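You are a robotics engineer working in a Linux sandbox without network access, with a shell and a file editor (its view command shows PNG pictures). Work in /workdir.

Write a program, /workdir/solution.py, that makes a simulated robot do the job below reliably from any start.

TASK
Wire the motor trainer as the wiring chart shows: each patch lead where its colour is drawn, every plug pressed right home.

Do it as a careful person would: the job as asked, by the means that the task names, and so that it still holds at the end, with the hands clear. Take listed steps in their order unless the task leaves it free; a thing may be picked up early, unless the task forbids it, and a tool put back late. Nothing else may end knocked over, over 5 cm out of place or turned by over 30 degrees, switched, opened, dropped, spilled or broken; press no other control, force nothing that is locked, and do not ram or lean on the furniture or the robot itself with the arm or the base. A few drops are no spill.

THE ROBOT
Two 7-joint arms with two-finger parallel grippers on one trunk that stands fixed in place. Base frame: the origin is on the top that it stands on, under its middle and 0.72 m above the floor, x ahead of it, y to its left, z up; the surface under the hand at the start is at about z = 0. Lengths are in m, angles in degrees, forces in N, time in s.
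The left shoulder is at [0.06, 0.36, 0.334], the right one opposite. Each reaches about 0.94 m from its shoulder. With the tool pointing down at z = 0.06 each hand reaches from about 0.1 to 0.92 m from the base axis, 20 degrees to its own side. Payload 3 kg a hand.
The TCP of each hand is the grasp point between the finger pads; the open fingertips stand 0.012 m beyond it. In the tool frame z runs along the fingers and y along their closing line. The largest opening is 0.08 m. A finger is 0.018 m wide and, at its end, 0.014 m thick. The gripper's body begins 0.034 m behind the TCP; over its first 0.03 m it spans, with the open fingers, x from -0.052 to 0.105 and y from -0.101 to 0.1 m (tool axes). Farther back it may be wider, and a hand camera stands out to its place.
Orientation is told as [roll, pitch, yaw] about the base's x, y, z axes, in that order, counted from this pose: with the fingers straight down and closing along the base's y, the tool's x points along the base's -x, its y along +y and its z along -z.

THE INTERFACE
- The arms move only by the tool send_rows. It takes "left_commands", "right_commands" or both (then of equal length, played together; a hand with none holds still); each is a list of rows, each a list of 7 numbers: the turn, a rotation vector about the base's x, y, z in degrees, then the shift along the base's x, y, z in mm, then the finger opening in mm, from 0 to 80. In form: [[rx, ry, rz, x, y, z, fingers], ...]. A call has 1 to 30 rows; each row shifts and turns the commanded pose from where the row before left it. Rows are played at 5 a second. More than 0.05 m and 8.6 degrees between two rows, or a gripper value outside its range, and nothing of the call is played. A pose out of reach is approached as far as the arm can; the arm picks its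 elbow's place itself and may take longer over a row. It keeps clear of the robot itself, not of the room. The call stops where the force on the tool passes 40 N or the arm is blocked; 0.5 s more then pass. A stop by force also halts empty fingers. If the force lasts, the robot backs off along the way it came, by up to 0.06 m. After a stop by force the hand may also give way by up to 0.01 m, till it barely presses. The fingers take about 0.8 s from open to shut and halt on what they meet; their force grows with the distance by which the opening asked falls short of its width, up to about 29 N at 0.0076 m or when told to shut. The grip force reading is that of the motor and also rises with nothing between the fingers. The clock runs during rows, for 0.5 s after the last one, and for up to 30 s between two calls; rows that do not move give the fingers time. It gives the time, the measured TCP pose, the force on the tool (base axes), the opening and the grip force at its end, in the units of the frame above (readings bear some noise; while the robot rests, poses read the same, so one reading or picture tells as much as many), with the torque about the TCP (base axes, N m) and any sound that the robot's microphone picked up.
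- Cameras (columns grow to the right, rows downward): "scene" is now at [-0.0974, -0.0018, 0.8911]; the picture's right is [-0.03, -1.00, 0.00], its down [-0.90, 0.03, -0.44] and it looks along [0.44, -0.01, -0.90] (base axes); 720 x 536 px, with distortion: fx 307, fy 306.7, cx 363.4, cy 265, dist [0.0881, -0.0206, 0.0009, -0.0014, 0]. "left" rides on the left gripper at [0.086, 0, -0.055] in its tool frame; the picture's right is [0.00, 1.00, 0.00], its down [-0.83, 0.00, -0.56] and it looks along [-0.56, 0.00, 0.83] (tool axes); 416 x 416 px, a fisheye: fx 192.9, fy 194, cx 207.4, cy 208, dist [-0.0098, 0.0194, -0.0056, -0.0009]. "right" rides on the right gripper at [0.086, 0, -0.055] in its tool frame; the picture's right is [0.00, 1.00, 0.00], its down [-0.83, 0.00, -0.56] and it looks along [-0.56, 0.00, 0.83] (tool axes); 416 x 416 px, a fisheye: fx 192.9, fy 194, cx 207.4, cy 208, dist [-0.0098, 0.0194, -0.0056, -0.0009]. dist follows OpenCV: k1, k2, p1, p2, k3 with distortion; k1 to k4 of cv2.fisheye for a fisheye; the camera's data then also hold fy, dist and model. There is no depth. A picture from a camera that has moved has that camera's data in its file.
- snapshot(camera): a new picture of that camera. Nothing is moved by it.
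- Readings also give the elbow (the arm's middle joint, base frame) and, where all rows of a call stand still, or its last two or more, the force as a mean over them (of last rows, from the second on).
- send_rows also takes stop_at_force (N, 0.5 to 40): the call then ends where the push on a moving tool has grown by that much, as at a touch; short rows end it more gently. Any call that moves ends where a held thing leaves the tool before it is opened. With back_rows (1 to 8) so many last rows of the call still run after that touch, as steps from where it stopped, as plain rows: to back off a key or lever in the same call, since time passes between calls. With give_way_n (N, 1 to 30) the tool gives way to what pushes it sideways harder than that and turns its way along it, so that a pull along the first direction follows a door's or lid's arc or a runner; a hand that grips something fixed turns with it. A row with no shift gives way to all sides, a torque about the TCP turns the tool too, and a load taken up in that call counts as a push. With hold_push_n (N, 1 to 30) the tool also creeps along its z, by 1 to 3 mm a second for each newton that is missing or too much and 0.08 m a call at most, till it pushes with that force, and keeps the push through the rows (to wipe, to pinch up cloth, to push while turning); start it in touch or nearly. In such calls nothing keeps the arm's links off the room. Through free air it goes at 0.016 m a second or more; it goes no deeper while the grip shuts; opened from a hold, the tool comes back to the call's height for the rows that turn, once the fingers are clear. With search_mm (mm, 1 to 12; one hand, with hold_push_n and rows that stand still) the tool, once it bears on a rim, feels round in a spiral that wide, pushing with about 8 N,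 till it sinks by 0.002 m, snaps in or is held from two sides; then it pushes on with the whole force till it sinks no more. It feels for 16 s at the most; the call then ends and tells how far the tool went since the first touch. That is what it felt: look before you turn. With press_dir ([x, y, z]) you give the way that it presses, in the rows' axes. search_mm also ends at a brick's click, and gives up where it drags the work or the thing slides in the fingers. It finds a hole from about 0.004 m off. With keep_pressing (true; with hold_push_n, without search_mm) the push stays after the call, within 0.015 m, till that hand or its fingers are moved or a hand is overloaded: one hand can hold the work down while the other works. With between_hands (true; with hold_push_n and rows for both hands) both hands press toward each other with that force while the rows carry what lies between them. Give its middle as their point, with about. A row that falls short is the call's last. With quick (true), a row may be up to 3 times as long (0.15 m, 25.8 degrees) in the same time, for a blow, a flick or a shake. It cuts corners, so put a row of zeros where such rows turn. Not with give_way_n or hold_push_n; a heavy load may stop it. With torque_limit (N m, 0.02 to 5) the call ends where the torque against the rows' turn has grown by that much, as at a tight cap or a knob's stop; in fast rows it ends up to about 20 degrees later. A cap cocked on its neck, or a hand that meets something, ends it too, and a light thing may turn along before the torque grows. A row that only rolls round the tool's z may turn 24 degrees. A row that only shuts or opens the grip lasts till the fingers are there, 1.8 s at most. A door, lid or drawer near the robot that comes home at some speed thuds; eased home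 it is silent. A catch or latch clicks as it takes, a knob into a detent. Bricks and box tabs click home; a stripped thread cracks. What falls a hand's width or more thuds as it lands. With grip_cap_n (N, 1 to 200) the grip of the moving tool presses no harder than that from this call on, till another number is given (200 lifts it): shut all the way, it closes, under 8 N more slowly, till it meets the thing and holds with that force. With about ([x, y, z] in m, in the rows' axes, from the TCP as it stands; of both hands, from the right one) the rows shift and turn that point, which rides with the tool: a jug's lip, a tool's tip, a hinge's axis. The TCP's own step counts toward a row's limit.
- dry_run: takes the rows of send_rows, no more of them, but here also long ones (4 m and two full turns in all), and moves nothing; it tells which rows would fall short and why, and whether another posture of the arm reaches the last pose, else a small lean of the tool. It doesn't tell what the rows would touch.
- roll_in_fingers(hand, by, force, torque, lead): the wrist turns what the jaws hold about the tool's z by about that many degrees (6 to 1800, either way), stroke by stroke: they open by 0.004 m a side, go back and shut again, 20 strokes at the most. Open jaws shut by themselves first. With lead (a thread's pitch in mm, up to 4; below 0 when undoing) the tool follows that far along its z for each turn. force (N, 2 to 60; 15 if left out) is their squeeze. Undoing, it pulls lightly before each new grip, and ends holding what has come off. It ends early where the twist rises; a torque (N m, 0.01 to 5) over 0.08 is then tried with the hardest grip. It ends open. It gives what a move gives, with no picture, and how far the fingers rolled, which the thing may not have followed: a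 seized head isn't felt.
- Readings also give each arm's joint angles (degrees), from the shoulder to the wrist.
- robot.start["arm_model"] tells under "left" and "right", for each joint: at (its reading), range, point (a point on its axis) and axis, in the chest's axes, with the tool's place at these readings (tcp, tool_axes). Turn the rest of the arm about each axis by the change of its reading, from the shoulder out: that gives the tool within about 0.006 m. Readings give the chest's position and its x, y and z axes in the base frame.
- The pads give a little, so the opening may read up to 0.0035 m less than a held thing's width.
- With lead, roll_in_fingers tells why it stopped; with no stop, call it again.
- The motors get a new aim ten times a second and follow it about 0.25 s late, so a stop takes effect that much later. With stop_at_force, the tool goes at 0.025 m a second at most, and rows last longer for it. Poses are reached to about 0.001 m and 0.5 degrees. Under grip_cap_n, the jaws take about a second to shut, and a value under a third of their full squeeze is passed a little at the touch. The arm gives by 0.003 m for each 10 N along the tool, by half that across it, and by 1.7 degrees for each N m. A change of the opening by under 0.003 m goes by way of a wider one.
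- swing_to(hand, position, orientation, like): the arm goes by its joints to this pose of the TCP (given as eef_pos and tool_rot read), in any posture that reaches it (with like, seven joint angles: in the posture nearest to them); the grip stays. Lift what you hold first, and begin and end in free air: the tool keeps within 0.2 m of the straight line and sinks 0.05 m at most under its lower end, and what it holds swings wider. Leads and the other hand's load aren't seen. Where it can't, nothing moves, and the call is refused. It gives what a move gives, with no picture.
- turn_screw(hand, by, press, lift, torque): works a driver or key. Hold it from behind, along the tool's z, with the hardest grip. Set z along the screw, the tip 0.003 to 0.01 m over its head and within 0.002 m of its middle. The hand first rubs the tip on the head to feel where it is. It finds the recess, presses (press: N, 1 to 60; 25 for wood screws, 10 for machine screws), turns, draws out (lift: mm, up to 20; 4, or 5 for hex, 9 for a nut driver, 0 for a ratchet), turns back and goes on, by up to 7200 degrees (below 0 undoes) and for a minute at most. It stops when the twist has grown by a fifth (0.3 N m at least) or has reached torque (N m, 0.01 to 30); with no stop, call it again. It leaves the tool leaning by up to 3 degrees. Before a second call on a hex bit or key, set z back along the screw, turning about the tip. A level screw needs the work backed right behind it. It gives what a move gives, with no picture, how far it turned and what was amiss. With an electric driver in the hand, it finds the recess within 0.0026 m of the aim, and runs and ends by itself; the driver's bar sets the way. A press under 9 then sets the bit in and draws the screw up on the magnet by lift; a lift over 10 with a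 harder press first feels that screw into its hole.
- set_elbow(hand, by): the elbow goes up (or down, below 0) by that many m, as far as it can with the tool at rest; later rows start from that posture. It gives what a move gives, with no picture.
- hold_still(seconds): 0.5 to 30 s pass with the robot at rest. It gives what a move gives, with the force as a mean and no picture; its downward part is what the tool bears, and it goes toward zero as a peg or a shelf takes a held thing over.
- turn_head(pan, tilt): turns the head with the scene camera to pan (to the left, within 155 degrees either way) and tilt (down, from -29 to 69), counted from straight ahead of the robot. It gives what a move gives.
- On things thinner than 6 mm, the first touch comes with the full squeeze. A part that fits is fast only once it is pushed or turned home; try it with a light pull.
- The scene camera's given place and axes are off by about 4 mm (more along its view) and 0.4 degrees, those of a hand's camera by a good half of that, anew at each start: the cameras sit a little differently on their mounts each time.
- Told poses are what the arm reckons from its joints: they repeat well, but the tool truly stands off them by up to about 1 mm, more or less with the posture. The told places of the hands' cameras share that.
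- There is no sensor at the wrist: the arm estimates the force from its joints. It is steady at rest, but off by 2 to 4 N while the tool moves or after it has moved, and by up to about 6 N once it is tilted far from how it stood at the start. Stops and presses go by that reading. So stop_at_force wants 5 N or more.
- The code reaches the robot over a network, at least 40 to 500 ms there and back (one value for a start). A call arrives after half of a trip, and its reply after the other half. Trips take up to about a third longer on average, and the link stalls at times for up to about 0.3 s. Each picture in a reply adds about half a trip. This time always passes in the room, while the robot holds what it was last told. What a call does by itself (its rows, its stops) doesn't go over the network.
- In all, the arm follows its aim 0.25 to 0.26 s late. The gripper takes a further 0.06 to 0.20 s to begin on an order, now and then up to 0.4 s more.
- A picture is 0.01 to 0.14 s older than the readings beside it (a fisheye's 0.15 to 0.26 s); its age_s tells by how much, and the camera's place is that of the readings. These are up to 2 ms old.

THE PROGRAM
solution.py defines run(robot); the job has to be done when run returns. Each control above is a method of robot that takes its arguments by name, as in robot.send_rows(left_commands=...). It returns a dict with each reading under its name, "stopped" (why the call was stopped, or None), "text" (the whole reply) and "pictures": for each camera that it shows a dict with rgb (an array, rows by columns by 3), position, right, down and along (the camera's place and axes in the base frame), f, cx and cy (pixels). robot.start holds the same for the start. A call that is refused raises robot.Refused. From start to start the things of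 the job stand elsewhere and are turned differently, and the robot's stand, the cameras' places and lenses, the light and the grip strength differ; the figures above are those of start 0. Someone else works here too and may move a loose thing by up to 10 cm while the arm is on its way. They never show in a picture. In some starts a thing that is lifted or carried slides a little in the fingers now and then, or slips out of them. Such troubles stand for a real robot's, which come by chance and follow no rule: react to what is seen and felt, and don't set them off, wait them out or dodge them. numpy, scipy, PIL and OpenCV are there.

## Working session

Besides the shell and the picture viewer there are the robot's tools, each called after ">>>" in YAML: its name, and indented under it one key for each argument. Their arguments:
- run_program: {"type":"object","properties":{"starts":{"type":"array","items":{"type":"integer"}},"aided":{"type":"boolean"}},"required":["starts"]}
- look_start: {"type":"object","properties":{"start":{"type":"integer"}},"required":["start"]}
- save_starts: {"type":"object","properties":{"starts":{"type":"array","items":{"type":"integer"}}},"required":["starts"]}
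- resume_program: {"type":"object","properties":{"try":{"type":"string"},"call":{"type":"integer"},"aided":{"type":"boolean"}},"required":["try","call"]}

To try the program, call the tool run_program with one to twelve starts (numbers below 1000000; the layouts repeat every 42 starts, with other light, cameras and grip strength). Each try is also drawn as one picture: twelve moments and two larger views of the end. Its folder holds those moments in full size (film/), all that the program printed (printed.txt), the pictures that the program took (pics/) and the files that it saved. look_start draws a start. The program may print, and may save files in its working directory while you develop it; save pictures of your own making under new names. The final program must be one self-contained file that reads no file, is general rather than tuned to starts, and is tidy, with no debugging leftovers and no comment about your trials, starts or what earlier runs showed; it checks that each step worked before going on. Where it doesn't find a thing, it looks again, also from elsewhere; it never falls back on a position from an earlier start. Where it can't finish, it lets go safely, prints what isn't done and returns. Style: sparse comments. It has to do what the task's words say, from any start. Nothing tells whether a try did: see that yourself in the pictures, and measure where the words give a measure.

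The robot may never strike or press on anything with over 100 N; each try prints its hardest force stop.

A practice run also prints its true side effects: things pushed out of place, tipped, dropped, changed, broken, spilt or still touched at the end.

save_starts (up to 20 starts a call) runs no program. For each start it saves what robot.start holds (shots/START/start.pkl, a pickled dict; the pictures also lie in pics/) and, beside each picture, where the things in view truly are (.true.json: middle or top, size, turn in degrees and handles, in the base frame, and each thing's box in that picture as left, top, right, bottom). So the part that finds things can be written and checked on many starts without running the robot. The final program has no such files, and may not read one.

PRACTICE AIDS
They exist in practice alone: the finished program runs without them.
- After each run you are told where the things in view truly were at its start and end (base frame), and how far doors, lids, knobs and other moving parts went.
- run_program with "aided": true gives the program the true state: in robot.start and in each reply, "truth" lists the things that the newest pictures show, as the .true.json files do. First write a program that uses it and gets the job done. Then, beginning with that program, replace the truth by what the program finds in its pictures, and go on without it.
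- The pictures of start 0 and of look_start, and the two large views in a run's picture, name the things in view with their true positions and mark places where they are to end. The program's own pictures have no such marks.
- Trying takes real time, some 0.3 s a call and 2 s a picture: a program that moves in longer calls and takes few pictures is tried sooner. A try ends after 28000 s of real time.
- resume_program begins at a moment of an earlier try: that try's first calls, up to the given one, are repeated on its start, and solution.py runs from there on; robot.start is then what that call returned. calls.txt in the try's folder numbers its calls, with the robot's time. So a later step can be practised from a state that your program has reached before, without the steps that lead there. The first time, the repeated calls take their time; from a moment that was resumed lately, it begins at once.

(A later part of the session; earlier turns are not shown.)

```bash
cd /workdir && cat src/a_core.py src/b_vision.py
```

```text
"""Wires the motor trainer as its chart shows.

The plugs lie flat and have to go in upright: one hand picks a plug up by its
pin, the other takes it over by the body and presses it into its socket.
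"""
from collections import namedtuple
from contextlib import suppress
from itertools import product

import cv2
import numpy as np
from scipy.optimize import least_squares, linear_sum_assignment
from scipy.spatial.transform import Rotation

X, Y, Z = np.eye(3)
DOWN = np.diag([-1.0, 1.0, -1.0])
EYE = np.array([0.086, 0, -0.055])
HANDS = ("left", "right")
OTHER = {"left": "right", "right": "left"}

# The trainer's face, measured from its middle (x away from the robot, y to the left).
SOCKETS = {
    "+12": (0.0601, 0.0780), "0 V": (0.0221, 0.0779), "PWM": (-0.0360, 0.0777),
    "COUNT": (-0.0739, 0.0776), "V+": (0.0603, 0.0220), "GND": (0.0163, 0.0218),
    "IN": (-0.0357, 0.0216), "A": (0.0384, -0.0221), "B": (-0.0095, -0.0222),
    "M1": (0.0167, -0.0841), "M2": (-0.0272, -0.0843), "ENC": (-0.0712, -0.0845),
}
NAMES = list(SOCKETS)
LAYOUT = np.array(list(SOCKETS.values()))
SOCKET_TOP, RING_TOP = 0.035, 0.0365
TRAINER_HALF = np.array([0.098, 0.129, 0.035])
ROTOR = np.array([0.050, -0.092])

# The chart repeats the face, enlarged, on a leaning board.
CHART_LEAN, CHART_SCALE, CHART_MIDDLE, CHART_HEIGHT, CHART_WIDTH = 30.0, 1.4, 0.139, 0.303, 0.424

# Hue and saturation of the leads' colours, with the trainer's face taken as white.
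HUES = {"red": (0, 0.66), "orange": (22, 0.68), "yellow": (47, 0.64), "green": (137, 0.52), "blue": (-137, 0.58)}
COLOURS = [*HUES, "black"]

# A plug, measured from the front face of its body.
PIN, BODY, CONE, RADIUS = 0.017, 0.028, 0.008, 0.0055
PIN_FELT, CORD = 0.016, 0.27


class Trouble(Exception):
    """A step did not work out."""


def unit(v):
    v = np.asarray(v, float)
    return v / (np.linalg.norm(v, axis=-1, keepdims=True) + 1e-12)


def norm(v):
    return np.linalg.norm(v, axis=-1)


def turn(axis, degrees):
    return Rotation.from_rotvec(unit(axis) * np.radians(degrees)).as_matrix()


def frame(z, x):
    z = unit(z)
    x = unit(x - z * (x @ z))
    return np.array([x, np.cross(z, x), z]).T


def from_rpy(angles):
    return Rotation.from_euler("xyz", angles, degrees=True).as_matrix() @ DOWN


def angle_between(A, B):
    trace = np.einsum("...ij,...ij->...", A, B)
    return np.degrees(np.arccos(np.clip((trace - 1) / 2, -1, 1)))


def heading(degrees):
    return turn(Z, degrees) @ X


def box_distance(P, low, high):
    d = np.maximum(np.asarray(low) - P, P - np.asarray(high))
    return norm(np.maximum(d, 0)) + np.minimum(d.max(-1), 0)


def post_distance(P, xy, top):
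    return np.hypot(norm(P[..., :2] - xy), np.maximum(P[..., 2] - top, 0))


def hand_spheres(gap):
    """Spheres (x, y, z, radius) that fill the gripper, in the tool frame."""
    s = [(x, y, -0.047, 0.013) for x in (-0.008, 0.008) for y in np.linspace(-0.088, 0.088, 11)]
    s += [(0, y, -0.075, 0.031) for y in np.linspace(-0.072, 0.072, 5)]
    s += [(-0.038, y, z, 0.015) for y in (-0.008, 0.008) for z in (-0.053, -0.078)]
    s += [(*EYE, 0.021), (0.06, 0, -0.085, 0.014)]
    s += [(0, 0, -0.13, 0.047), (0, 0.055, -0.135, 0.027), (0, -0.055, -0.135, 0.027)]
    for side in (-1, 1):
        s += [(x, side * (gap / 2 + 0.017), -0.026, 0.009) for x in (-0.003, 0.003)]
        s += [(x, side * (gap / 2 + 0.011), -0.011, 0.007) for x in (-0.003, 0.003)]
        s += [(x, side * (gap / 2 + y), z, 0.004)
              for x in (-0.005, 0.005) for y in (0.004, 0.010) for z in (0.0, 0.008)]
    return np.array(s)


class Arm:
    """Kinematics of one arm, for many postures at once."""

    def __init__(self, start, hand):
        model = start["arm_model"][hand]
        chest = np.array(start["chest position"])
        axes = np.array(start["chest axes"])
        self.q0 = np.radians(model["at"])
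        self.limits = np.radians(model["range"])
        self.mid = self.limits.mean(1)
        self.half = self.limits[:, 1] - self.mid
        self.points = np.array(model["point"]) @ axes + chest
        self.axes = unit(np.array(model["axis"]) @ axes)
        self.tcp = np.array(model["tcp"]) @ axes + chest
        self.tool = (np.array(model["tool_axes"]) @ axes).T
        self.cross = np.array([np.cross(np.eye(3), a) for a in self.axes])
        self.inward = -np.sign(self.points[0, 1])
        self.seeds = np.radians([[q1, q2, q3, 140, q5, 40, 0]
                                 for q1, q2, q3 in ((25, 10, 20), (-25, 35, 75))
                                 for q5 in (-70, 10, 100)])

    def fk(self, Q):
        n = len(Q)
        R, t = np.tile(np.eye(3), (n, 1, 1)), np.zeros((n, 3))
        points, axes = np.empty((n, 7, 3)), np.empty((n, 7, 3))
        for i, K in enumerate(self.cross):
            points[:, i] = R @ self.points[i] + t
            axes[:, i] = R @ self.axes[i]
            d = (Q[:, i] - self.q0[i])[:, None, None]
            R = R @ (np.eye(3) + np.sin(d) * K + (1 - np.cos(d)) * (K @ K))
            t = points[:, i] - R @ self.points[i]
        return R @ self.tcp + t, R @ self.tool, points, axes

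    def ik(self, p, R, Q, steps=24, relax=True):
        """Postures for poses (p, R) from seeds Q, and their margin to the joint limits in degrees."""
        Q = np.array(Q, float)
        for step in range(steps):
            tcp, tool, points, axes = self.fk(Q)
            z = tool[:, :, 2]
            error = np.hstack([p - tcp, 0.3 * (R[:, :, 2] - z)])
            J = np.concatenate([np.cross(axes, tcp[:, None] - points),
                                0.3 * np.cross(axes, z[:, None])], 2)[:, :6]
            drift = np.zeros((len(Q), 6))
            if relax and step < steps - 5:
                u = ((Q - self.mid) / self.half)[:, :6]
                drift = -0.8 * u ** 7 - 0.25 * u * [1, 0.3, 1, 0, 0.3, 0]
            rest = error - np.einsum("nij,ni->nj", J, drift)
            G = np.swapaxes(J, 1, 2) @ J + 1e-4 * np.eye(6)
            dq = drift + (J @ np.linalg.solve(G, rest[..., None]))[..., 0]
            dq *= np.minimum(1, 0.4 / (np.abs(dq).max(1, keepdims=True) + 1e-9))
            Q[:, :6] = np.clip(Q[:, :6] + dq, *self.limits[:6].T)
        tcp, tool, _, axes = self.fk(Q)
        have, want = tool[:, :, 0], R[:, :, 0]
        roll = np.arctan2((np.cross(have, want) * axes[:, 6]).sum(1), (have * want).sum(1))
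        Q[:, 6] = (Q[:, 6] + roll - self.mid[6] + np.pi) % (2 * np.pi) - np.pi + self.mid[6]
        margin = np.degrees((self.half - np.abs(Q - self.mid)).min(1))
        missed = norm(p - tcp) + 0.3 * norm(R[:, :, 2] - tool[:, :, 2]) > 0.002
        return Q, np.where(missed, -90.0, margin)

    def spheres(self, Q, gap):
        """Centres and radii of spheres round the gripper and then round the links."""
        tcp, tool, points, axes = self.fk(Q)
        hand = hand_spheres(gap)
        shoulder, elbow, wrist = points[:, 1], points[:, 3], points[:, 5]
        upper, z = unit(points[:, 2] - shoulder), tool[:, :, 2]
        fore = axes[:, 4] * np.sign(((wrist - elbow) * axes[:, 4]).sum(1))[:, None]
        a, b, c = (self.inward * axes[:, i] for i in (1, 3, 5))
        links = [(tcp - 0.18 * z, 0.05), (tcp - 0.24 * z, 0.047), (wrist, 0.055), (wrist + 0.075 * c, 0.054),
                 (wrist - 0.08 * fore + 0.08 * c, 0.04), (wrist - 0.16 * fore + 0.05 * c, 0.05),
                 (wrist - 0.24 * fore, 0.06), (wrist - 0.31 * fore, 0.06), (elbow + 0.055 * b, 0.068),
                 (elbow - 0.05 * b, 0.06), (shoulder + 0.19 * upper, 0.065), (shoulder + 0.1 * upper, 0.067),
                 (shoulder + 0.082 * a + 0.01 * Z, 0.068), (shoulder - 0.07 * a, 0.065)]
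        centres = np.concatenate([tcp[:, None] + hand[:, :3] @ np.swapaxes(tool, 1, 2),
                                  np.stack([centre for centre, _ in links], 1)], 1)
        return centres, np.r_[hand[:, 3], [radius for _, radius in links]]

    def awkwardness(self, Q):
        tcp, _, points, axes = self.fk(Q)
        J = np.concatenate([np.cross(axes, tcp[:, None] - points), 0.3 * axes], 2)
        weakest = np.sqrt(np.abs(np.linalg.eigvalsh(np.swapaxes(J, 1, 2) @ J)[:, 0]))
        margin = np.degrees(self.half - np.abs(Q - self.mid))
        tight = (np.maximum(1 - margin / [30, 30, 30, 18, 30, 35, 25], 0) ** 2).sum(1)
        twisted = np.maximum(np.abs(Q[:, 2]) - 0.5, 0)
        return 2 * tight + np.maximum(1 - weakest / 0.05, 0) * 2 + np.maximum(0.55 - points[:, 3, 2], 0) * 5 + twisted


N_HAND = len(hand_spheres(0))
FINGERS = np.arange(N_HAND) >= N_HAND - 24
MARKS = [0, 10, 31]


class Room:
    """What stands in the arms' way."""

    def __init__(self, bases):
        self.bases = bases
        self.trainer = None
        self.chart = None
        self.filled = {}

    def on_trainer(self, xy, z=SOCKET_TOP):
        xy = np.asarray(xy, float)
        flat = np.concatenate([xy, np.zeros_like(xy[..., :1])], -1)
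        return flat @ turn(Z, self.trainer[2]).T + [*self.trainer[:2], z]

    def socket(self, name):
        return self.on_trainer(SOCKETS[name])

    def in_trainer_frame(self, P):
        return (P - [*self.trainer[:2], 0]) @ turn(Z, self.trainer[2])

    def trainer_distance(self, P):
        return box_distance(self.in_trainer_frame(P), -TRAINER_HALF, TRAINER_HALF)

    def chart_frame(self):
        """The middle of the chart's foot, and its axes: up the face, to the left, out of the face."""
        return np.array([*self.chart[:2], 0]), turn(Z, self.chart[2]) @ turn(Y, CHART_LEAN - 90)

    def chart_distance(self, P):
        foot, axes = self.chart_frame()
        half = CHART_WIDTH / 2
        return box_distance((P - foot) @ axes, (-0.01, -half, -0.2), (CHART_HEIGHT, half, 0))

    def reserve(self, P):
        """Distance from what needs a wider berth: the chart, and the zones that the robot keeps round its bases."""
        zones = [post_distance(P, base[:2], 0.13) - 0.108 for base in self.bases]
        return np.min(zones + ([] if self.chart is None else [self.chart_distance(P) - 0.008]), 0)

    def distance(self, P, skip=None):
        """Distance from the wall, the next workplace, the robot's column and bases, and the work itself."""
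        bench = P - (0.33, 0.1, 0) if self.trainer is None else self.in_trainer_frame(P)
        d = np.minimum(0.355 - bench[..., 0], box_distance(bench, (-0.215, -2, -1), (1, -0.47, 0.17)))
        d = np.minimum(d, box_distance(bench, (0.135, -2, -1), (1, -0.47, 0.32)))
        d = np.minimum(d, box_distance(P, (-0.06, -0.04, 0), (0.062, 0.04, 0.16)))
        d = np.minimum(d, box_distance(P, (-0.15, -0.035, 0), (0.03, 0.035, 1.0)))
        for base in self.bases:
            d = np.minimum(d, post_distance(P, base[:2], 0.26) - 0.072)
        if self.chart is not None:
            d = np.minimum(d, self.chart_distance(P))
        if self.trainer is not None:
            d = np.minimum(d, self.trainer_distance(P))
            d = np.minimum(d, post_distance(P, self.on_trainer(ROTOR)[:2], 0.042) - 0.018)
            for name in self.filled:
                if name != skip:
                    d = np.minimum(d, post_distance(P, self.socket(name)[:2], SOCKET_TOP + 0.032) - RADIUS)
        return d


def ramp(x, low, high):
    return np.clip((x - low) / (high - low), 0, 1)


def climb(score, x, spread, rounds=12, n=120):
    """Maximises a score that takes many guesses at once."""
    rng = np.random.default_rng(1)
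    x, spread = np.array(x, float), np.array(spread, float)
    shape, best = np.diag(spread), x
    for _ in range(rounds):
        guesses = x + rng.normal(size=(n, len(x))) @ shape
        guesses[0], guesses[1] = x, best
        values = score(guesses)
        top = guesses[np.argsort(-values)[:n // 8]]
        best, value = top[0], values.max()
        steps = top - x
        cover = 0.3 * shape.T @ shape + 0.7 * steps.T @ steps / len(top) + np.diag(0.01 * spread + 1e-9) ** 2
        x, shape = top.mean(0), np.linalg.cholesky(cover).T
    return best, value


def box_depth(origin, rays, low, high):
    """How far rays go until they enter a box, and through which pair of faces."""
    rays = np.where(np.abs(rays) < 1e-6, 1e-6, rays)
    a, b = (np.asarray(low) - origin) / rays, (np.asarray(high) - origin) / rays
    enter, leave = np.minimum(a, b), np.maximum(a, b).min(-1)
    depth = enter.max(-1)
    return np.where((depth < leave) & (depth > 0), depth, np.inf), enter.argmax(-1)


class Camera:
    """What is learnt about one camera: how it sits on its mount and what it shows as white."""

    def __init__(self):
        self.mount = np.zeros(6)
        self.white = np.ones(3)
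        self.grid = None


class View:
    """A picture with its geometry. `robot` holds the spheres of the arms when it was taken."""

    def __init__(self, picture, camera, robot):
        self.picture, self.camera, self.robot = picture, camera, robot
        self.rgb = picture["rgb"].astype(np.float32)
        self.fisheye = picture.get("model") == "fisheye"
        self.f = np.array([picture["f"], picture.get("fy", picture["f"])])
        self.centre = np.array([picture["cx"], picture["cy"]])
        self.dist = np.array(picture.get("dist", [0] * 5), float)
        self.maps, self.depth, self.dark, self.printed = {}, None, None, None
        self.place(camera.mount)

    def place(self, mount):
        axes = np.array([self.picture[k] for k in ("right", "down", "along")])
        self.position = self.picture["position"] + mount[:3] @ axes
        self.axes = Rotation.from_rotvec(mount[3:]).as_matrix().T @ axes
        return self

    def bend(self, q):
        d = self.dist
        if self.fisheye:
            r = norm(q[..., :2]) + 1e-12
            t = np.arctan2(r, q[..., 2])
            s = t * t
            return q[..., :2] * (t * (1 + s * (d[0] + s * (d[1] + s * (d[2] + s * d[3])))) / r)[..., None]
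        a, b = np.moveaxis(q[..., :2] / np.maximum(q[..., 2:], 1e-3), -1, 0)
        s = a * a + b * b
        m = np.minimum(s, 3)
        k = 1 + m * (d[0] + m * (d[1] + m * d[4]))
        return np.stack([a * k + 2 * d[2] * a * b + d[3] * (s + 2 * a * a),
                         b * k + 2 * d[3] * a * b + d[2] * (s + 2 * b * b)], -1)

    def project(self, P):
        return self.bend((P - self.position) @ self.axes.T) * self.f + self.centre

    def local_rays(self, uv):
        want = (np.asarray(uv, float) - self.centre) / self.f
        guess = want
        for _ in range(6):
            r = norm(guess)[..., None] + 1e-12
            q = np.concatenate([guess * np.sin(r) / r, np.cos(r)] if self.fisheye else [guess, 1 + 0 * r], -1)
            guess = guess + want - self.bend(q)
        return unit(q)

    def rays(self, uv):
        return self.local_rays(uv) @ self.axes

    def read(self, image, P):
        uv = np.clip(self.project(P), -5, 2000).astype(np.float32)
        flat = uv.reshape(-1, 2)
        padded = np.resize(flat, (len(flat) // 256 + 1, 256, 2))
        values = cv2.remap(image, padded[..., 0], padded[..., 1], cv2.INTER_LINEAR)
< truncated lines 346-421 >
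... 25))
                like = ramp(off, -below - 3, 3 - below) * ramp(off, above + 3, above - 3)
                like *= ramp(saturation, 0.22 if colour == "blue" else 0.1, 0.9 * full) * ramp(value, 0.12, 0.22)
            self.maps[colour] = (2 * like - 1).astype(np.float32)
        return self.maps[colour]


def pieces_by(view, colour, other):
    """Into how many pieces a lead is cut where it meets another in a close picture."""
    parts = {}
    for name in (colour, other):
        like = np.where((view.depth > 0.07) & (view.printed == 0), view.likeness(name), -1)
        labels = cv2.connectedComponents((like > 0.1).astype(np.uint8))[1]
        core = cv2.erode((like > 0.5).astype(np.uint8), np.ones((2, 2), np.uint8))
        parts[name] = labels * (np.bincount(labels.ravel(), core.ravel()) > 12)[labels]
    near = cv2.dilate((parts[other] > 0).astype(np.uint8), np.ones((7, 7), np.uint8)) > 0
    count = np.count_nonzero(np.unique(parts[colour][near]))
    return min(count, 1.5) if colour == "black" else count  # shadows pass for black


def flat_grid(xs, ys, z):
    return np.stack(np.meshgrid(xs, ys, [z], indexing="ij"), -1)[:, :, 0]


def place_layout(pose):
    return np.c_[LAYOUT, np.zeros(len(LAYOUT))] @ turn(Z, pose[2]).T + [pose[0], pose[1], RING_TOP]


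def find_trainer(view):
    """The pose (x, y, yaw) at which the twelve sockets fall on dark spots, or None."""
    step, pad = 0.002, 70
    xs, ys = np.arange(0.1, 0.68, step), np.arange(-0.35, 0.38, step)
    grey = np.log(view.read(view.rgb, flat_grid(xs, ys, RING_TOP)).max(2) + 10)
    spots = cv2.morphologyEx(grey, cv2.MORPH_BLACKHAT, np.ones((13, 13), np.uint8))
    spots = cv2.GaussianBlur(spots, (0, 0), 2.0) - cv2.GaussianBlur(spots, (0, 0), 5.0)
    spots = np.pad(np.sqrt(np.clip(spots, 0, 0.25)), pad)
    best, pose = 2.6, None
    for yaw in np.arange(-36, 36.1, 1.5):
        offsets = np.round(place_layout((0, 0, yaw))[:, :2] / step).astype(int) + pad
        total = sum(spots[i:i + len(xs), j:j + len(ys)] for i, j in offsets)
        i, j = np.unravel_index(total.argmax(), total.shape)
        if total[i, j] > best:
            best, pose = total[i, j], np.array([xs[i], ys[j], yaw])
    return pose


def find_socket(view, near):
    """The middle of the dark ring next to `near`, or None if it is not seen whole."""
    steps = np.arange(-30, 31) * 0.0004
    patch = flat_grid(steps, steps, 0)
    radius, grey = norm(patch), view.rgb.max(2)
    for turns in range(5):
        values = view.read(grey, near + patch)
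        light = np.percentile(values, 80) + 1
        weight = np.maximum(ramp(values, 0.8 * light, 0.5 * light), (radius < 0.004) * (turns > 1))
        weight = weight * (radius < (0.011 if turns < 2 else 0.0083)) + 1e-9
        near = near + (patch * weight[..., None]).sum((0, 1)) / weight.sum()
    whole = 6.3 < np.sqrt(weight.sum() * 0.16 / np.pi) < 7.6 and view.sees(near + patch[::10, ::10] * 0.6, 0.02).all()
    return near if whole else None


def calibrate(views, trainer):
    """Finds the mount of the views' camera and the trainer's pose. Returns the pose, or None."""
    camera = views[0].camera
    x = np.r_[camera.mount, trainer]
    for _ in range(2):
        seen = []
        for view in views:
            view.place(x[:6])
            found = [(i, find_socket(view, P)) for i, P in enumerate(place_layout(x[6:]))]
            seen += [(view, [i for i, P in found if P is not None],
                      view.project(np.reshape([P for _, P in found if P is not None], (-1, 3))))]
        if sum(len(which) >= 5 for _, which, _ in seen) < min(3, len(views)):
            return None

        def errors(x):
            sockets = place_layout(x[6:])
            pixels = [(view.place(x[:6]).project(sockets[which]) - uv).ravel() for view, which, uv in seen]
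            return np.concatenate(pixels + [0.3 * x[:3] / 0.004, 0.3 * x[3:6] / 0.008])

        fit = least_squares(errors, x, loss="soft_l1", f_scale=0.3, x_scale=[0.001] * 8 + [0.3])
        x = fit.x
    if np.median(np.abs(fit.fun)) > 0.6:
        return None
    camera.mount = x[:6]
    for view in views:
        view.place(camera.mount)
    return x[6:]


def learn_white(view, room):
    face = room.on_trainer(flat_grid(np.linspace(-0.07, 0.05, 20), np.linspace(-0.1, 0.1, 20), 0)[..., :2])
    white = np.median(view.read(view.rgb, face).reshape(-1, 3), 0) + 1
    view.camera.white = white / white.mean()


def chart_dots(poses):
    """The twelve dots for each chart pose (x, y, yaw)."""
    up = CHART_MIDDLE + CHART_SCALE * LAYOUT[:, 0]
    lean, yaw = np.radians(CHART_LEAN), np.radians(poses[:, 2:])
    back, left = up * np.sin(lean), CHART_SCALE * LAYOUT[:, 1]
    return np.stack([poses[:, :1] + back * np.cos(yaw) - left * np.sin(yaw),
                     poses[:, 1:2] + back * np.sin(yaw) + left * np.cos(yaw), up * np.cos(lean) + 0 * yaw], -1)


def find_chart(view):
    """The pose at which the chart's dots fall on spots of ink, or None."""
    size = 0.0085 * view.f[0] / norm(view.position - [0.55, 0, 0.14])
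    ink = -np.log((view.rgb / view.camera.white).min(2) + 20).astype(np.float32)
    spots = cv2.GaussianBlur(ink, (0, 0), 0.7 * size) - cv2.GaussianBlur(ink, (0, 0), 1.6 * size)
    spots = np.sqrt(np.clip(spots, 0, 0.25))

    def score(poses):
        return view.read(spots, chart_dots(poses)).mean(1)

    poses = np.stack(np.meshgrid(np.arange(0.38, 0.64, 0.007), np.arange(-0.2, 0.3, 0.007),
                                 np.arange(-36, 37, 4.0)), -1).reshape(-1, 3)
    starts = poses[np.argsort(-score(poses))[:3]]
    pose, value = max((climb(score, start, (0.004, 0.004, 2)) for start in starts), key=lambda fit: fit[1])
    return pose if value > 0.28 else None


def read_chart(view, pose):
    """The two sockets of each colour, or None if the dots are not plain to see."""
    dots = chart_dots(pose[None])[0]
    around = np.array([(0, 0, 0), (0, 1, 0), (0, -1, 0), (0.5, 0, 0.87), (-0.5, 0, -0.87)]) * 0.002
    likeness = np.array([view.read(view.likeness(c), dots[:, None] + around).mean(1) for c in COLOURS])
    slots, chosen = linear_sum_assignment(-np.repeat(likeness, 2, 0))
    if (likeness[slots // 2, chosen] <= likeness.max(0)[chosen] - 1e-6).any() or likeness.max(0).min() < -0.4:
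        return None
    return {colour: [NAMES[j] for j in chosen[2 * i:2 * i + 2]] for i, colour in enumerate(COLOURS)}


def plug_outline():
    """Points on a plug's outline: along, across, rim bulge, outward (across, along), weight."""
    rows = [(a, s * RADIUS, 0, s, 0, 0.46 / 12) for a in np.linspace(-0.002, 0.002 - BODY, 6) for s in (-1, 1)]
    for angle in np.radians([30, 55, 125, 150]):
        rows += [(0, RADIUS * np.cos(angle), RADIUS * np.sin(angle), 0.5 * np.cos(angle), 1, 0.34 / 4)]
    rows += [(-BODY - a, s * 0.003, 0, s, 0, 0.2 / 4) for a in (0.0045, 0.007) for s in (-1, 1)]
    return np.array(rows).T


OUTLINE = plug_outline()


def plug_evidence(clues, F, U, blur=0.0):
    """How well plugs with faces F and pins along U fit the clues (pairs of a view and a likeness).

    Gives the sum of the evidence and the most that it could be for what is in sight.
    """
    along, across, bulge, out_across, out_along, weight = (a[:, None] for a in OUTLINE)
    spine = F[:, None] + along * U[:, None]
    total, most = 0, 0
    for view, like in clues:
        sight = spine - view.position
        pixel = norm(sight)[..., None] / view.f[0]
        sight = unit(sight)
        side = unit(np.cross(U[:, None], sight))
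        ahead = np.cross(sight, side)
        end_on = np.abs((sight * U[:, None]).sum(2, keepdims=True))
        edge = spine + across * side + bulge * end_on * ahead
        step = np.maximum(blur, np.clip(1.3 * pixel, 0.0009, 0.003)) * (out_across * side + out_along * ahead)
        core = spine + 0.4 * across * side - 0.002 * out_along * ahead
        inner, outer, core = view.read(like, np.stack([edge - step, edge + step, core]))
        seen = view.sees(edge) * weight[:, 0] * np.minimum(0.0014 / pixel[..., 0], 1)
        total = total + (seen * (0.4 * (inner - outer) + 0.3 * core - 0.1 - 0.5 * end_on[..., 0] ** 8)).sum(1)
        most = most + seen.sum(1)
    return total, most


def cord_evidence(clues, F, U):
    """From -1 to 1: whether a cord leaves the rear end rather than the pin."""
    total, most = 0, 1e-6
    for view, like in clues:
        side = unit(np.cross(U, F - view.position))[:, None]
        for along, sign in ((-0.040, 1), (-0.046, 1), (0.012, -1), (0.021, -1)):
            P = (F + along * U)[:, None] + side * np.linspace(-1, 1, 5)[:, None] * (0.003 if sign > 0 else 0.002)
            seen = view.sees(P[:, 2])
            total, most = total + sign * seen * view.read(like, P).max(1), most + seen
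    return total / most


def tilted(u, angles):
    """Directions turned from u sideways and upward by small angles (radians)."""
    up, side = frame(u, Z if abs(u[2]) < 0.9 else X).T[:2]
    return unit(u + angles[:, :1] * side + angles[:, 1:] * up)


class Plug:
    def __init__(self, face, pin, score=0.0):
        self.face, self.pin, self.score = face, pin, score

    def at(self, along):
        return self.face + np.multiply.outer(along, self.pin)

    @property
    def middle(self):
        return self.at(-BODY / 2)


def resting(room, F, U):
    """Favours plugs that lie on the table or the trainer, and forbids plugs inside them."""
    ends = F[:, None] + np.array([PIN, 0, -BODY])[:, None] * U[:, None]
    over = np.minimum(ends[..., 2], room.trainer_distance(ends))
    over = over - np.array([0.002, RADIUS, RADIUS]) * np.sqrt(1.0001 - U[:, 2:] ** 2)
    lowest = over.min(1)
    return np.minimum(lowest, 0) * 60 - 0.1 * ramp(lowest, 0, 0.008) - 0.1 * ramp(np.abs(U[:, 2]), 0, 0.5)


def fit_plug(clues, plug, room):
    def unpack(x):
        U = tilted(plug.pin, x[:, 3:])
        return plug.middle + x[:, :3] + U * BODY / 2, U

    def score(x, blur):
        return plug_evidence(clues, *unpack(x), blur)[0] + resting(room, *unpack(x))

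    x, _ = climb(lambda x: score(x, 0.002), np.zeros(5), [0.002] * 3 + [0.15] * 2, 5, 80)
    x, _ = climb(lambda x: score(x, 0), x, [0.001] * 3 + [0.08] * 2, 7, 80)
    F, U = unpack(x[None])
    total, most = plug_evidence(clues, F, U)
    score = total / np.maximum(most + 0.1, 0.8) + resting(room, F, U) + 0.15 * (cord_evidence(clues, F, U) - 0.7)
    return Plug(F[0], U[0], float(score[0]))


def thick_spots(clues, room, within, heights):
    """Points at these heights where the colour is as thick as a plug's body."""
    seeds = []
    for view, like in clues:
        row, column = np.nonzero((like > 0.3) & (view.depth > 0.07))
        rays = view.camera.grid[row, column] @ view.axes
        rays = rays[rays[:, 2] < -0.15]
        P = view.position + rays[:, None] * ((heights - view.position[2]) / rays[:, 2:])[..., None]
        seeds.append(P[view.sees(P)])
    P = np.concatenate(seeds)
    P = P[np.unique(np.round(P / 0.003), axis=0, return_index=True)[1]]
    P = P[within(P) & (room.distance(P) > 0.002)]
    ring = np.exp(2j * np.pi * np.arange(8) / 8)
    star = np.r_[0, 0.003 * ring[::2], 0.012 * ring][:, None]
    total, most = np.zeros(len(P)), 0.3 if len(heights) < 3 else 1.0
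    for view, like in clues:
        side = unit(np.cross(P - view.position, view.axes[1]))
        up = unit(np.cross(P - view.position, side))
        values = view.read(like, P[:, None] + star.real * side[:, None] + star.imag * up[:, None])
        seen = view.sees(P)
        total, most = total + seen * (values[:, :5].mean(1) - np.maximum(values[:, 5:].mean(1) + 0.3, 0)), most + seen
    thick, picked = total / most, []
    while len(picked) < 40 and len(P) and thick.max() > 0.1:
        picked.append(P[thick.argmax()])
        thick[norm(P - picked[-1]) < 0.007] = -9
    return picked


def find_plugs(views, colour, room, within, count=2, known=()):
    """Loose plugs of a colour other than the known ones. `within` tells for points whether to look there."""
    clues = [(view, np.minimum(view.likeness(colour), 1 - view.printed)) for view in views]

    def explain(plug):
        for view, like in clues:
            blank = np.zeros_like(like)
            view.blot(blank, plug.at(np.linspace(-0.003, -BODY, 8)), 0.0065, 1)
            like[blank > 0] = np.minimum(like[blank > 0], 0)

    for plug in known:
        explain(plug)
    level = [turn(Z, yaw) @ X for yaw in range(0, 360, 12)]
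    steep = [turn(Z, yaw) @ turn(Y, dip) @ X for dip, step in ((0, 20), (30, 24), (-30, 24), (60, 45))
             for yaw in range(0, 360, step)] + [-Z]
    searches = [(np.array([RADIUS, SOCKET_TOP + RADIUS]), level, 0.55)]
    if len(views) > 1:
        searches.append((np.arange(0.008, 0.12, 0.004), steep, 0.45))
    plugs = []
    for heights, ways, enough in searches:
        spots = thick_spots(clues, room, within, heights) if len(plugs) < count else []
        if not spots:
            continue
        U = np.tile(ways, (len(spots) * 3, 1))
        F = np.repeat(spots * 3, len(ways), 0) + U * np.repeat([0.009, 0.014, 0.019], len(U) // 3)[:, None]
        total, most = plug_evidence(clues, F, U, 0.0025)
        value = total / (most + 0.3) + np.maximum(resting(room, F, U), -0.25) + 0.1 * cord_evidence(clues, F, U)
        middles, fits = F - U * BODY / 2, []
        while len(fits) < 2 * count + 2 and value.max() > 0.15:
            i = value.argmax()
            fits.append(fit_plug(clues, Plug(F[i], U[i]), room))
            for middle, pin in ((middles[i], U[i]), (fits[-1].middle, fits[-1].pin)):
                value[(norm(middles - middle) < 0.012) & (U @ pin > -0.3)] = -9
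        for plug in sorted(fits, key=lambda p: -p.score):
            total, most = plug_evidence(clues, plug.face[None], plug.pin[None])
            if len(plugs) < count and min(plug.score, total[0] / (most[0] + 1e-6) + 0.1) > enough:
                plugs.append(plug)
                explain(plug)
    return plugs


def find_cord(views, colour, room, rng):
    """Straight pieces of cord that lie on the table or the trainer, as stand-ins for plugs."""
    P = flat_grid(np.arange(0.1, 0.62, 0.002), np.arange(-0.42, 0.48, 0.002), 0.002).reshape(-1, 3)
    P[room.trainer_distance(P) < 0, 2] += SOCKET_TOP
    seen = np.array([view.sees(P) for view in views])
    likeness = np.array([view.read(np.minimum(view.likeness(colour), -view.printed + 1), P) for view in views])
    P = P[(seen.sum(0) > 1) & (np.where(seen, likeness, 1).min(0) > 0.05)]
    pieces = []
    for point in rng.permutation(P)[:200]:
        near = P[norm(P - point) < 0.013]
        middle = near.mean(0)
        if len(near) > 10 and len(pieces) < 24 and all(norm(middle - piece.at(0.012)) > 0.012 for piece in pieces):
            sizes, axes = np.linalg.eigh(np.cov(near.T))
            if sizes[1] < 0.002 ** 2 and sizes[2] > 0.006 ** 2:
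                pieces += [Plug(middle + 0.0025 * Z - 0.012 * way, way) for way in (axes[:, 2], -axes[:, 2])]
    return pieces
```

```bash
cd /workdir && cat src/c_motion.py; sed -n 88,180p src/b_vision.py
```

```text
class Mover:
    """Plans and plays the arms' moves and keeps the latest readings."""

    def __init__(self, robot):
        self.robot = robot
        self.now = robot.start
        self.arms = {h: Arm(robot.start, h) for h in HANDS}
        self.room = Room([arm.points[0] for arm in self.arms.values()])
        self.opening = {h: min(self.gap(h), 0.079) for h in HANDS}
        self.aim = {h: self.pose(h) for h in HANDS}
        self.barred = {h: [] for h in HANDS}
        self.popped = False
        self.rng = np.random.default_rng(0)

    def pose(self, hand):
        return np.array(self.now[hand + "_eef_pos"]), from_rpy(self.now[hand + "_tool_rot"])

    def joints(self, hand):
        return np.radians(self.now[hand + "_joint angles"])

    def gap(self, hand):
        return self.now[hand + "_finger_gap"]

    def force(self, hand):
        return np.array(self.now.get(hand + "_mean force", self.now[hand + "_ft_force"]))

    def take_in(self, reply):
        self.now = reply
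        self.popped |= any("heard" in line and "pop" in line for line in reply["text"].splitlines())

    def clearance(self, hand, Q, gap=None, other=None, meeting=False, skip=None):
        """Free space round the arm at postures Q. The fingers count with 1 cm more than they have."""
        gap = self.opening[hand] if gap is None else gap
        P, r = self.arms[hand].spheres(Q, gap)
        d = np.minimum(self.room.distance(P[:, :-2], skip), P[:, :-2, 2]) - r[:-2]
        d[:, :N_HAND] += 0.01 * FINGERS
        d[:, N_HAND:] -= 0.008
        d = np.minimum(d, self.room.reserve(P[:, :-2]) - r[:-2])
        own = norm(P[:, :N_HAND + 2, None] - P[:, None, -4:]) - r[:N_HAND + 2, None] - r[-4:] - 0.008
        free = np.minimum(d.min(1), own.min((1, 2)))
        for marks in self.barred[hand]:
            free = np.where(norm(P[:, MARKS] - marks).max(1) < 0.018, np.minimum(free, 0), free)
        if other is False:
            return free
        other = self.joints(OTHER[hand]) if other is None else other
        P2, r2 = self.arms[OTHER[hand]].spheres(np.atleast_2d(other), self.opening[OTHER[hand]])
        square = (P * P).sum(2)[:, :, None] + (P2 * P2).sum(2)[:, None] - 2 * P @ np.swapaxes(P2, 1, 2)
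        between = np.sqrt(np.abs(square)) - r[:, None] - r2 - 0.016
        if meeting:
            between[:, :N_HAND, :N_HAND] = 1
        return np.minimum(free, between.min((1, 2)))

    def postures(self, hand, poses, near=None, **around):
        """The best posture for each pose, with its cost (infinite where there is none)."""
        arm = self.arms[hand]
        near = self.joints(hand) if near is None else near
        seeds = np.vstack([near, arm.seeds])
        n, k = len(poses), len(seeds)
        p = np.repeat([pose[0] for pose in poses], k, 0)
        R = np.repeat([pose[1] for pose in poses], k, 0)
        Q, margin = arm.ik(p, R, np.tile(seeds, (n, 1)))
        cost = np.full(n * k, np.inf)
        ok = np.flatnonzero((margin > 3) & (np.abs(Q[:, 2]) < 1.7))
        if len(ok):
            free = self.clearance(hand, Q[ok], **around)
            ease = arm.awkwardness(Q[ok]) + 0.15 * norm(Q[ok] - near) + np.maximum(0.02 - free, 0) * 60
            cost[ok] = np.where(free > 0.003, ease, np.inf)
        best = cost.reshape(n, k).argmin(1) + k * np.arange(n)
        return Q[best], cost[best]

    def follow(self, hand, q, p, R):
        """The posture that a short straight move from q to (p, R) ends in, or None."""
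        Q, margin = self.arms[hand].ik(p[None], R[None], q[None], steps=10, relax=False)
        return Q[0] if margin[0] > 2 and np.abs(Q[0] - q).max() < 1.3 else None

    def trace(self, hand, q, poses):
        """The postures that straight moves from q lead to, pose after pose, or None."""
        path = [q]
        for pose in poses:
            path.append(self.follow(hand, path[-1], *pose))
            if path[-1] is None:
                return None

    def lead_in(self, hand, poses, near, **around):
        """A posture at the first pose from which straight moves lead freely through the others, or None."""
        (q,), (cost,) = self.postures(hand, poses[:1], near, **around)
        path = self.trace(hand, q, poses[1:]) if np.isfinite(cost) else None
        return q if path is not None and self.clearance(hand, path, **around).min() > 0.003 else None

    def way_is_free(self, hand, by, **around):
        """Whether the arm can make a straight move without coming nearer to things than is safe."""
        p, R = self.aim[hand]
        path = self.trace(hand, self.joints(hand), [(p + t * by, R) for t in (0.3, 0.6, 1)])
        if path is None:
            return False
        free = self.clearance(hand, path, **around)
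        return free.min() > min(free[0] - 0.002, 0.008)

    def rise(self, hand, height, gently=False):
        """Goes up to a height, or as near to it as the arm can. A cramped arm stretches out on the way."""
        p = self.aim[hand][0]
        outward = unit(unit((p - self.arms[hand].points[1]) * [1, 1, 0]) + X)
        for up, out in product(np.arange(height - p[2], 0.005, -0.04), (0, 0.25, 0.5)):
            by = up * (Z + out * outward)
            if self.way_is_free(hand, by):
                return self.ease(hand, by) if gently else self.shift(hand, by, step=0.03)

    def route(self, hand, goal, floor=0.0, anchor=None, reach=CORD, **around):
        """Postures to swing through, keeping the TCP over `floor` and within `reach` of `anchor`."""
        arm, start = self.arms[hand], self.joints(hand)
        t = np.linspace(0, 1, 13)[:, None]
        fade = np.clip(1 - 3 * t[:, 0], 0, 1)
        lack = 0.015 - np.minimum(self.clearance(hand, np.array([start, goal]), **around) - 0.004, 0.015)
        ends = arm.fk(np.array([start, goal]))[0]
        low = np.minimum(ends[:, 2] - 0.005, floor)
        far = None if anchor is None else np.maximum(norm(ends - anchor) + 0.003, reach).max()

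        def passable(A, B, first=False, last=False):
            A, B = np.broadcast_arrays(np.atleast_2d(A), np.atleast_2d(B))
            Q = A[:, None] * (1 - t) + B[:, None] * t
            tcp = arm.fk(Q.reshape(-1, 7))[0].reshape(len(A), len(t), 3)
            straight = tcp[:, :1] * (1 - t) + tcp[:, -1:] * t
            lowest = np.minimum(low[0] if first else floor, low[1] if last else floor)
            ok = tcp[..., 2].min(1) >= np.maximum(lowest, straight[..., 2].min(1) - 0.04)
            ok &= norm(tcp - straight).max(1) < 0.17
            if far is not None:
                ok &= norm(tcp - anchor).max(1) <= far
            if ok.any():
                free = self.clearance(hand, Q[ok].reshape(-1, 7), **around).reshape(-1, len(t))
                ok[ok] = (free >= 0.015 - first * fade * lack[0] - last * fade[::-1] * lack[1]).all(1)
            return ok

        if passable(start, goal, True, True)[0]:
            return [goal]
        for spread in (0.04, 0.08, 0.12, 0.04, 0.16, 0.2):
            share = np.clip(self.rng.uniform(-0.15, 1.15, (70, 1)), 0, 1)
            Q = start * (1 - share) + goal * share
            p = ends[0] * (1 - share) + ends[1] * share
            p = p + self.rng.normal(size=p.shape) * spread * 0.6 + Z * spread * (1 if far is None else 0.3)
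            vias, margin = arm.ik(p, arm.fk(Q)[1], Q, steps=12, relax=False)
            vias = vias[margin > 5]
            if not len(vias):
                continue
            A, B = vias[passable(start, vias, first=True)], vias[passable(vias, goal, last=True)]
            hop = norm(A[:, None] - B)
            length = norm(A - start)[:, None] + hop + (hop > 0) + norm(B - goal)
            i, j = np.unravel_index(np.argsort(length, None)[:60], length.shape)
            for k in np.flatnonzero(passable(A[i], B[j]))[:1] if len(i) else ():
                return [A[i[k]], goal] if hop[i[k], j[k]] == 0 else [A[i[k]], B[j[k]], goal]
        return None

    def hop(self, hand, q):
        """Swings to a posture. Where the robot declines, the hand is led along the same way by rows."""
        start = self.joints(hand)
        points, tools = self.arms[hand].fk(start + np.linspace(0.2, 1, 5)[:, None] * (q - start))[:2]
        angles = Rotation.from_matrix(tools[-1] @ DOWN).as_euler("xyz", degrees=True)
        try:
            self.take_in(self.robot.swing_to(hand=hand, position=points[-1].tolist(), orientation=angles.tolist(),
                                             like=np.degrees(q).tolist()))
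        except self.robot.Refused:
            for p, R in zip(points, tools):
                self.line(hand, p, R)
        self.aim[hand] = (points[-1], tools[-1])
        self.check_arrival(hand)

    def swing(self, hand, goal, **limits):
        path = self.route(hand, goal, **limits) or self.route(hand, goal, **limits)
        if path is None:
            raise Trouble(f"no free way for the {hand} arm")
        for q in path:
            self.hop(hand, q)

    def check_arrival(self, hand, slack=0.006):
        """A pose that the arm did not reach is kept out of later plans."""
        (p, R), (aim_p, aim_R) = self.pose(hand), self.aim[hand]
        if self.now["stopped"] or norm(p - aim_p) > slack or angle_between(R, aim_R) > 3:
            self.aim[hand] = (p, R)
            self.barred[hand].append(aim_p + hand_spheres(0)[MARKS, :3] @ aim_R.T)
            raise Trouble(f"the {hand} arm did not get where it was sent")

    def send(self, hand, rows, **options):
        rows = [[float(v) for v in row] for row in rows]
        try:
            self.take_in(self.robot.send_rows(**{hand + "_commands": rows}, **options))
        except self.robot.Refused as refusal:
            raise Trouble(str(refusal))
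        self.opening[hand] = rows[-1][6] / 1000
        return self.now["stopped"]

    def line(self, hand, p, R=None, gap=None, step=0.025, rest=0, **options):
        """Moves straight. With a force stop among the options, tells whether it touched."""
        p0, R0 = self.aim[hand]
        R = R0 if R is None else R
        gap = 1000 * (self.opening[hand] if gap is None else gap)
        spin = Rotation.from_matrix(R @ R0.T).as_rotvec(degrees=True)
        n = int(np.ceil(max(norm(p - p0) / step, norm(spin) / 7, 1)))
        rows = [[*spin / n, *(p - p0) * 1000 / n, gap]] * n + [[0] * 6 + [gap]] * rest
        for i in range(0, len(rows), 30):
            if self.send(hand, rows[i:i + 30], **options):
                break
        self.aim[hand] = (p, R)
        if "stop_at_force" in options and self.now["stopped"]:
            way = unit(p - p0)
            self.aim[hand] = (p0 + way * ((self.pose(hand)[0] - p0) @ way), R)
            return True
        self.check_arrival(hand, 0.012 if "stop_at_force" in options else 0.006)
        return False

    def through(self, hand, points, step):
        """Moves through points without stopping at them."""
        rows, (p, R) = [], self.aim[hand]
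        for point in points:
            n = int(norm(point - p) / step) + 1
            rows += [[0, 0, 0, *(point - p) * 1000 / n, 1000 * self.opening[hand]]] * n
            p = point
        for i in range(0, len(rows), 30):
            if self.send(hand, rows[i:i + 30]):
                break
        self.aim[hand] = (p, R)
        self.check_arrival(hand)

    def shift(self, hand, by, **options):
        return self.line(hand, self.aim[hand][0] + by, **options)

    def ease(self, hand, by):
        """Draws an empty hand away slowly. If a cord holds it back, the fingers open as far as there is room."""
        if self.shift(hand, by, stop_at_force=14):
            self.aim[hand] = self.pose(hand)
            roomy = [gap for gap in (0.079, 0.05, 0.035) if self.clearance(hand, self.joints(hand)[None], gap)[0] > 0.004]
            self.grip(hand, max(roomy + [self.opening[hand]]))
            raise Trouble(f"something holds the {hand} hand back")

    def settle(self, hand):
        self.send(hand, [[0] * 6 + [1000 * self.opening[hand]]])

    def grip(self, hand, gap, **options):
        self.send(hand, [[0] * 6 + [1000 * gap]] * 2, **options)
        return self.gap(hand)
        return self.local_rays(uv) @ self.axes

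    def read(self, image, P):
        uv = np.clip(self.project(P), -5, 2000).astype(np.float32)
        flat = uv.reshape(-1, 2)
        padded = np.resize(flat, (len(flat) // 256 + 1, 256, 2))
        values = cv2.remap(image, padded[..., 0], padded[..., 1], cv2.INTER_LINEAR)
        return values.reshape(-1, *image.shape[2:])[:len(flat)].reshape(*uv.shape[:-1], *image.shape[2:])

    def blot(self, image, centres, radii, values):
        """Paints balls into an image."""
        ring = np.radians(np.arange(0, 360, 20))
        for centre, radius, value in zip(*np.broadcast_arrays(np.arange(len(centres)), radii, values)):
            way = centres[centre] - self.position
            away = norm(way)
            if away > 1.1 * radius and way @ self.axes[2] > away * (0.05 if self.fisheye else 0.3):
                a, b = frame(way, self.axes[0] + 0.3 * self.axes[1]).T[:2]
                rim = np.cos(ring)[:, None] * a + np.sin(ring)[:, None] * b
                rim = centres[centre] + rim * radius / np.sqrt(1 - (radius / away) ** 2)
                outline = np.clip(self.project(rim), -3000, 3000).round().astype(np.int32)
                cv2.fillConvexPoly(image, outline, float(value))

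    def survey(self, room):
        """Works out for each pixel how far off the known things are, and where they are dark or printed."""
        height, width = self.rgb.shape[:2]
        if self.camera.grid is None:
            pixels = np.stack(np.meshgrid(np.arange(width), np.arange(height)), -1)
            self.camera.grid = self.local_rays(pixels).astype(np.float32)
        rays = self.camera.grid[::2, ::2] @ self.axes
        board, dark = np.full(rays.shape[:2], np.inf), np.zeros(rays.shape[:2], bool)
        if room.chart is not None:
            foot, axes = room.chart_frame()
            half = CHART_WIDTH / 2
            board = box_depth((self.position - foot) @ axes, rays @ axes,
                              (0.008, -half, -0.02), (CHART_HEIGHT, half, -0.003))[0]
        depth = np.minimum(board, 9)
        if room.trainer is not None:
            origin, local = room.in_trainer_frame(self.position), rays @ turn(Z, room.trainer[2])
            low, high = TRAINER_HALF * [-1, -1, 0], TRAINER_HALF
            depth = np.minimum(depth, box_depth(origin, local, low, high)[0])
            reach, face = box_depth(origin, local, low - 0.0015, high + 0.0015)
            dark = np.isfinite(reach) & (face != 2)
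        self.depth, self.dark, self.printed = (
            cv2.resize(a.astype(np.float32), (width, height), interpolation=cv2.INTER_NEAREST)
            for a in (depth, dark, board == depth))
        if room.trainer is not None:
            self.blot(self.dark, room.on_trainer(LAYOUT), 0.0075, 1)
        centres, radii = self.robot
        away = norm(centres - self.position)
        order = np.argsort(-away)
        self.blot(self.depth, centres[order], radii[order], away[order])
        self.dark[self.depth < cv2.resize(depth, (width, height), interpolation=cv2.INTER_NEAREST) - 0.001] = 1
        if self.fisheye:
            self.depth[self.camera.grid[..., 2] < 0.49] = 0
        self.maps = {}
        return self

    def sees(self, P, slack=0.002):
        return self.read(self.depth, P) > norm(P - self.position) - slack

    def shade(self):
        if "shade" not in self.maps:
            rgb = self.rgb / self.camera.white.astype(np.float32)
            value = rgb.max(2)
            a, b = rgb[..., 0] - (rgb[..., 1] + rgb[..., 2]) / 2, 0.866 * (rgb[..., 1] - rgb[..., 2])
            bright = np.percentile(value[self.depth > 0][::7], 85)
            self.maps["shade"] = np.degrees(np.arctan2(b, a)), np.hypot(a, b) / (value + 8), value / bright
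        return self.maps["shade"]

    def likeness(self, colour):
        """From -1 to 1: how much each pixel has that colour. 0 where the picture cannot tell."""
        if colour not in self.maps:
            hue, saturation, value = self.shade()
            if colour == "black":
                ground = cv2.morphologyEx(value, cv2.MORPH_CLOSE, np.ones((29, 29), np.uint8)) + 0.01
                like = ramp(value / np.minimum(ground, 0.75), 0.8, 0.42) * ramp(saturation, 0.4, 0.26)
                sheen = 2 * int(0.6 / max(self.position[2], 0.13)) + 1
                like = cv2.morphologyEx(like, cv2.MORPH_CLOSE, cv2.getStructuringElement(cv2.MORPH_ELLIPSE, (sheen, sheen)))
                like = np.minimum(like, 1 - 0.5 * self.dark)
            else:
                centre, full = HUES[colour]
                off = (hue - centre + 180) % 360 - 180
                below, above = {"red": (25, 11), "orange": (11, 12), "yellow": (13, 25)}.get(colour, (25, 25))
                like = ramp(off, -below - 3, 3 - below) * ramp(off, above + 3, above - 3)
                like *= ramp(saturation, 0.22 if colour == "blue" else 0.1, 0.9 * full) * ramp(value, 0.12, 0.22)
            self.maps[colour] = (2 * like - 1).astype(np.float32)
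        return self.maps[colour]


def pieces_by(view, colour, other):
    """Into how many pieces a lead is cut where it meets another in a close picture."""
    parts = {}
    for name in (colour, other):
```

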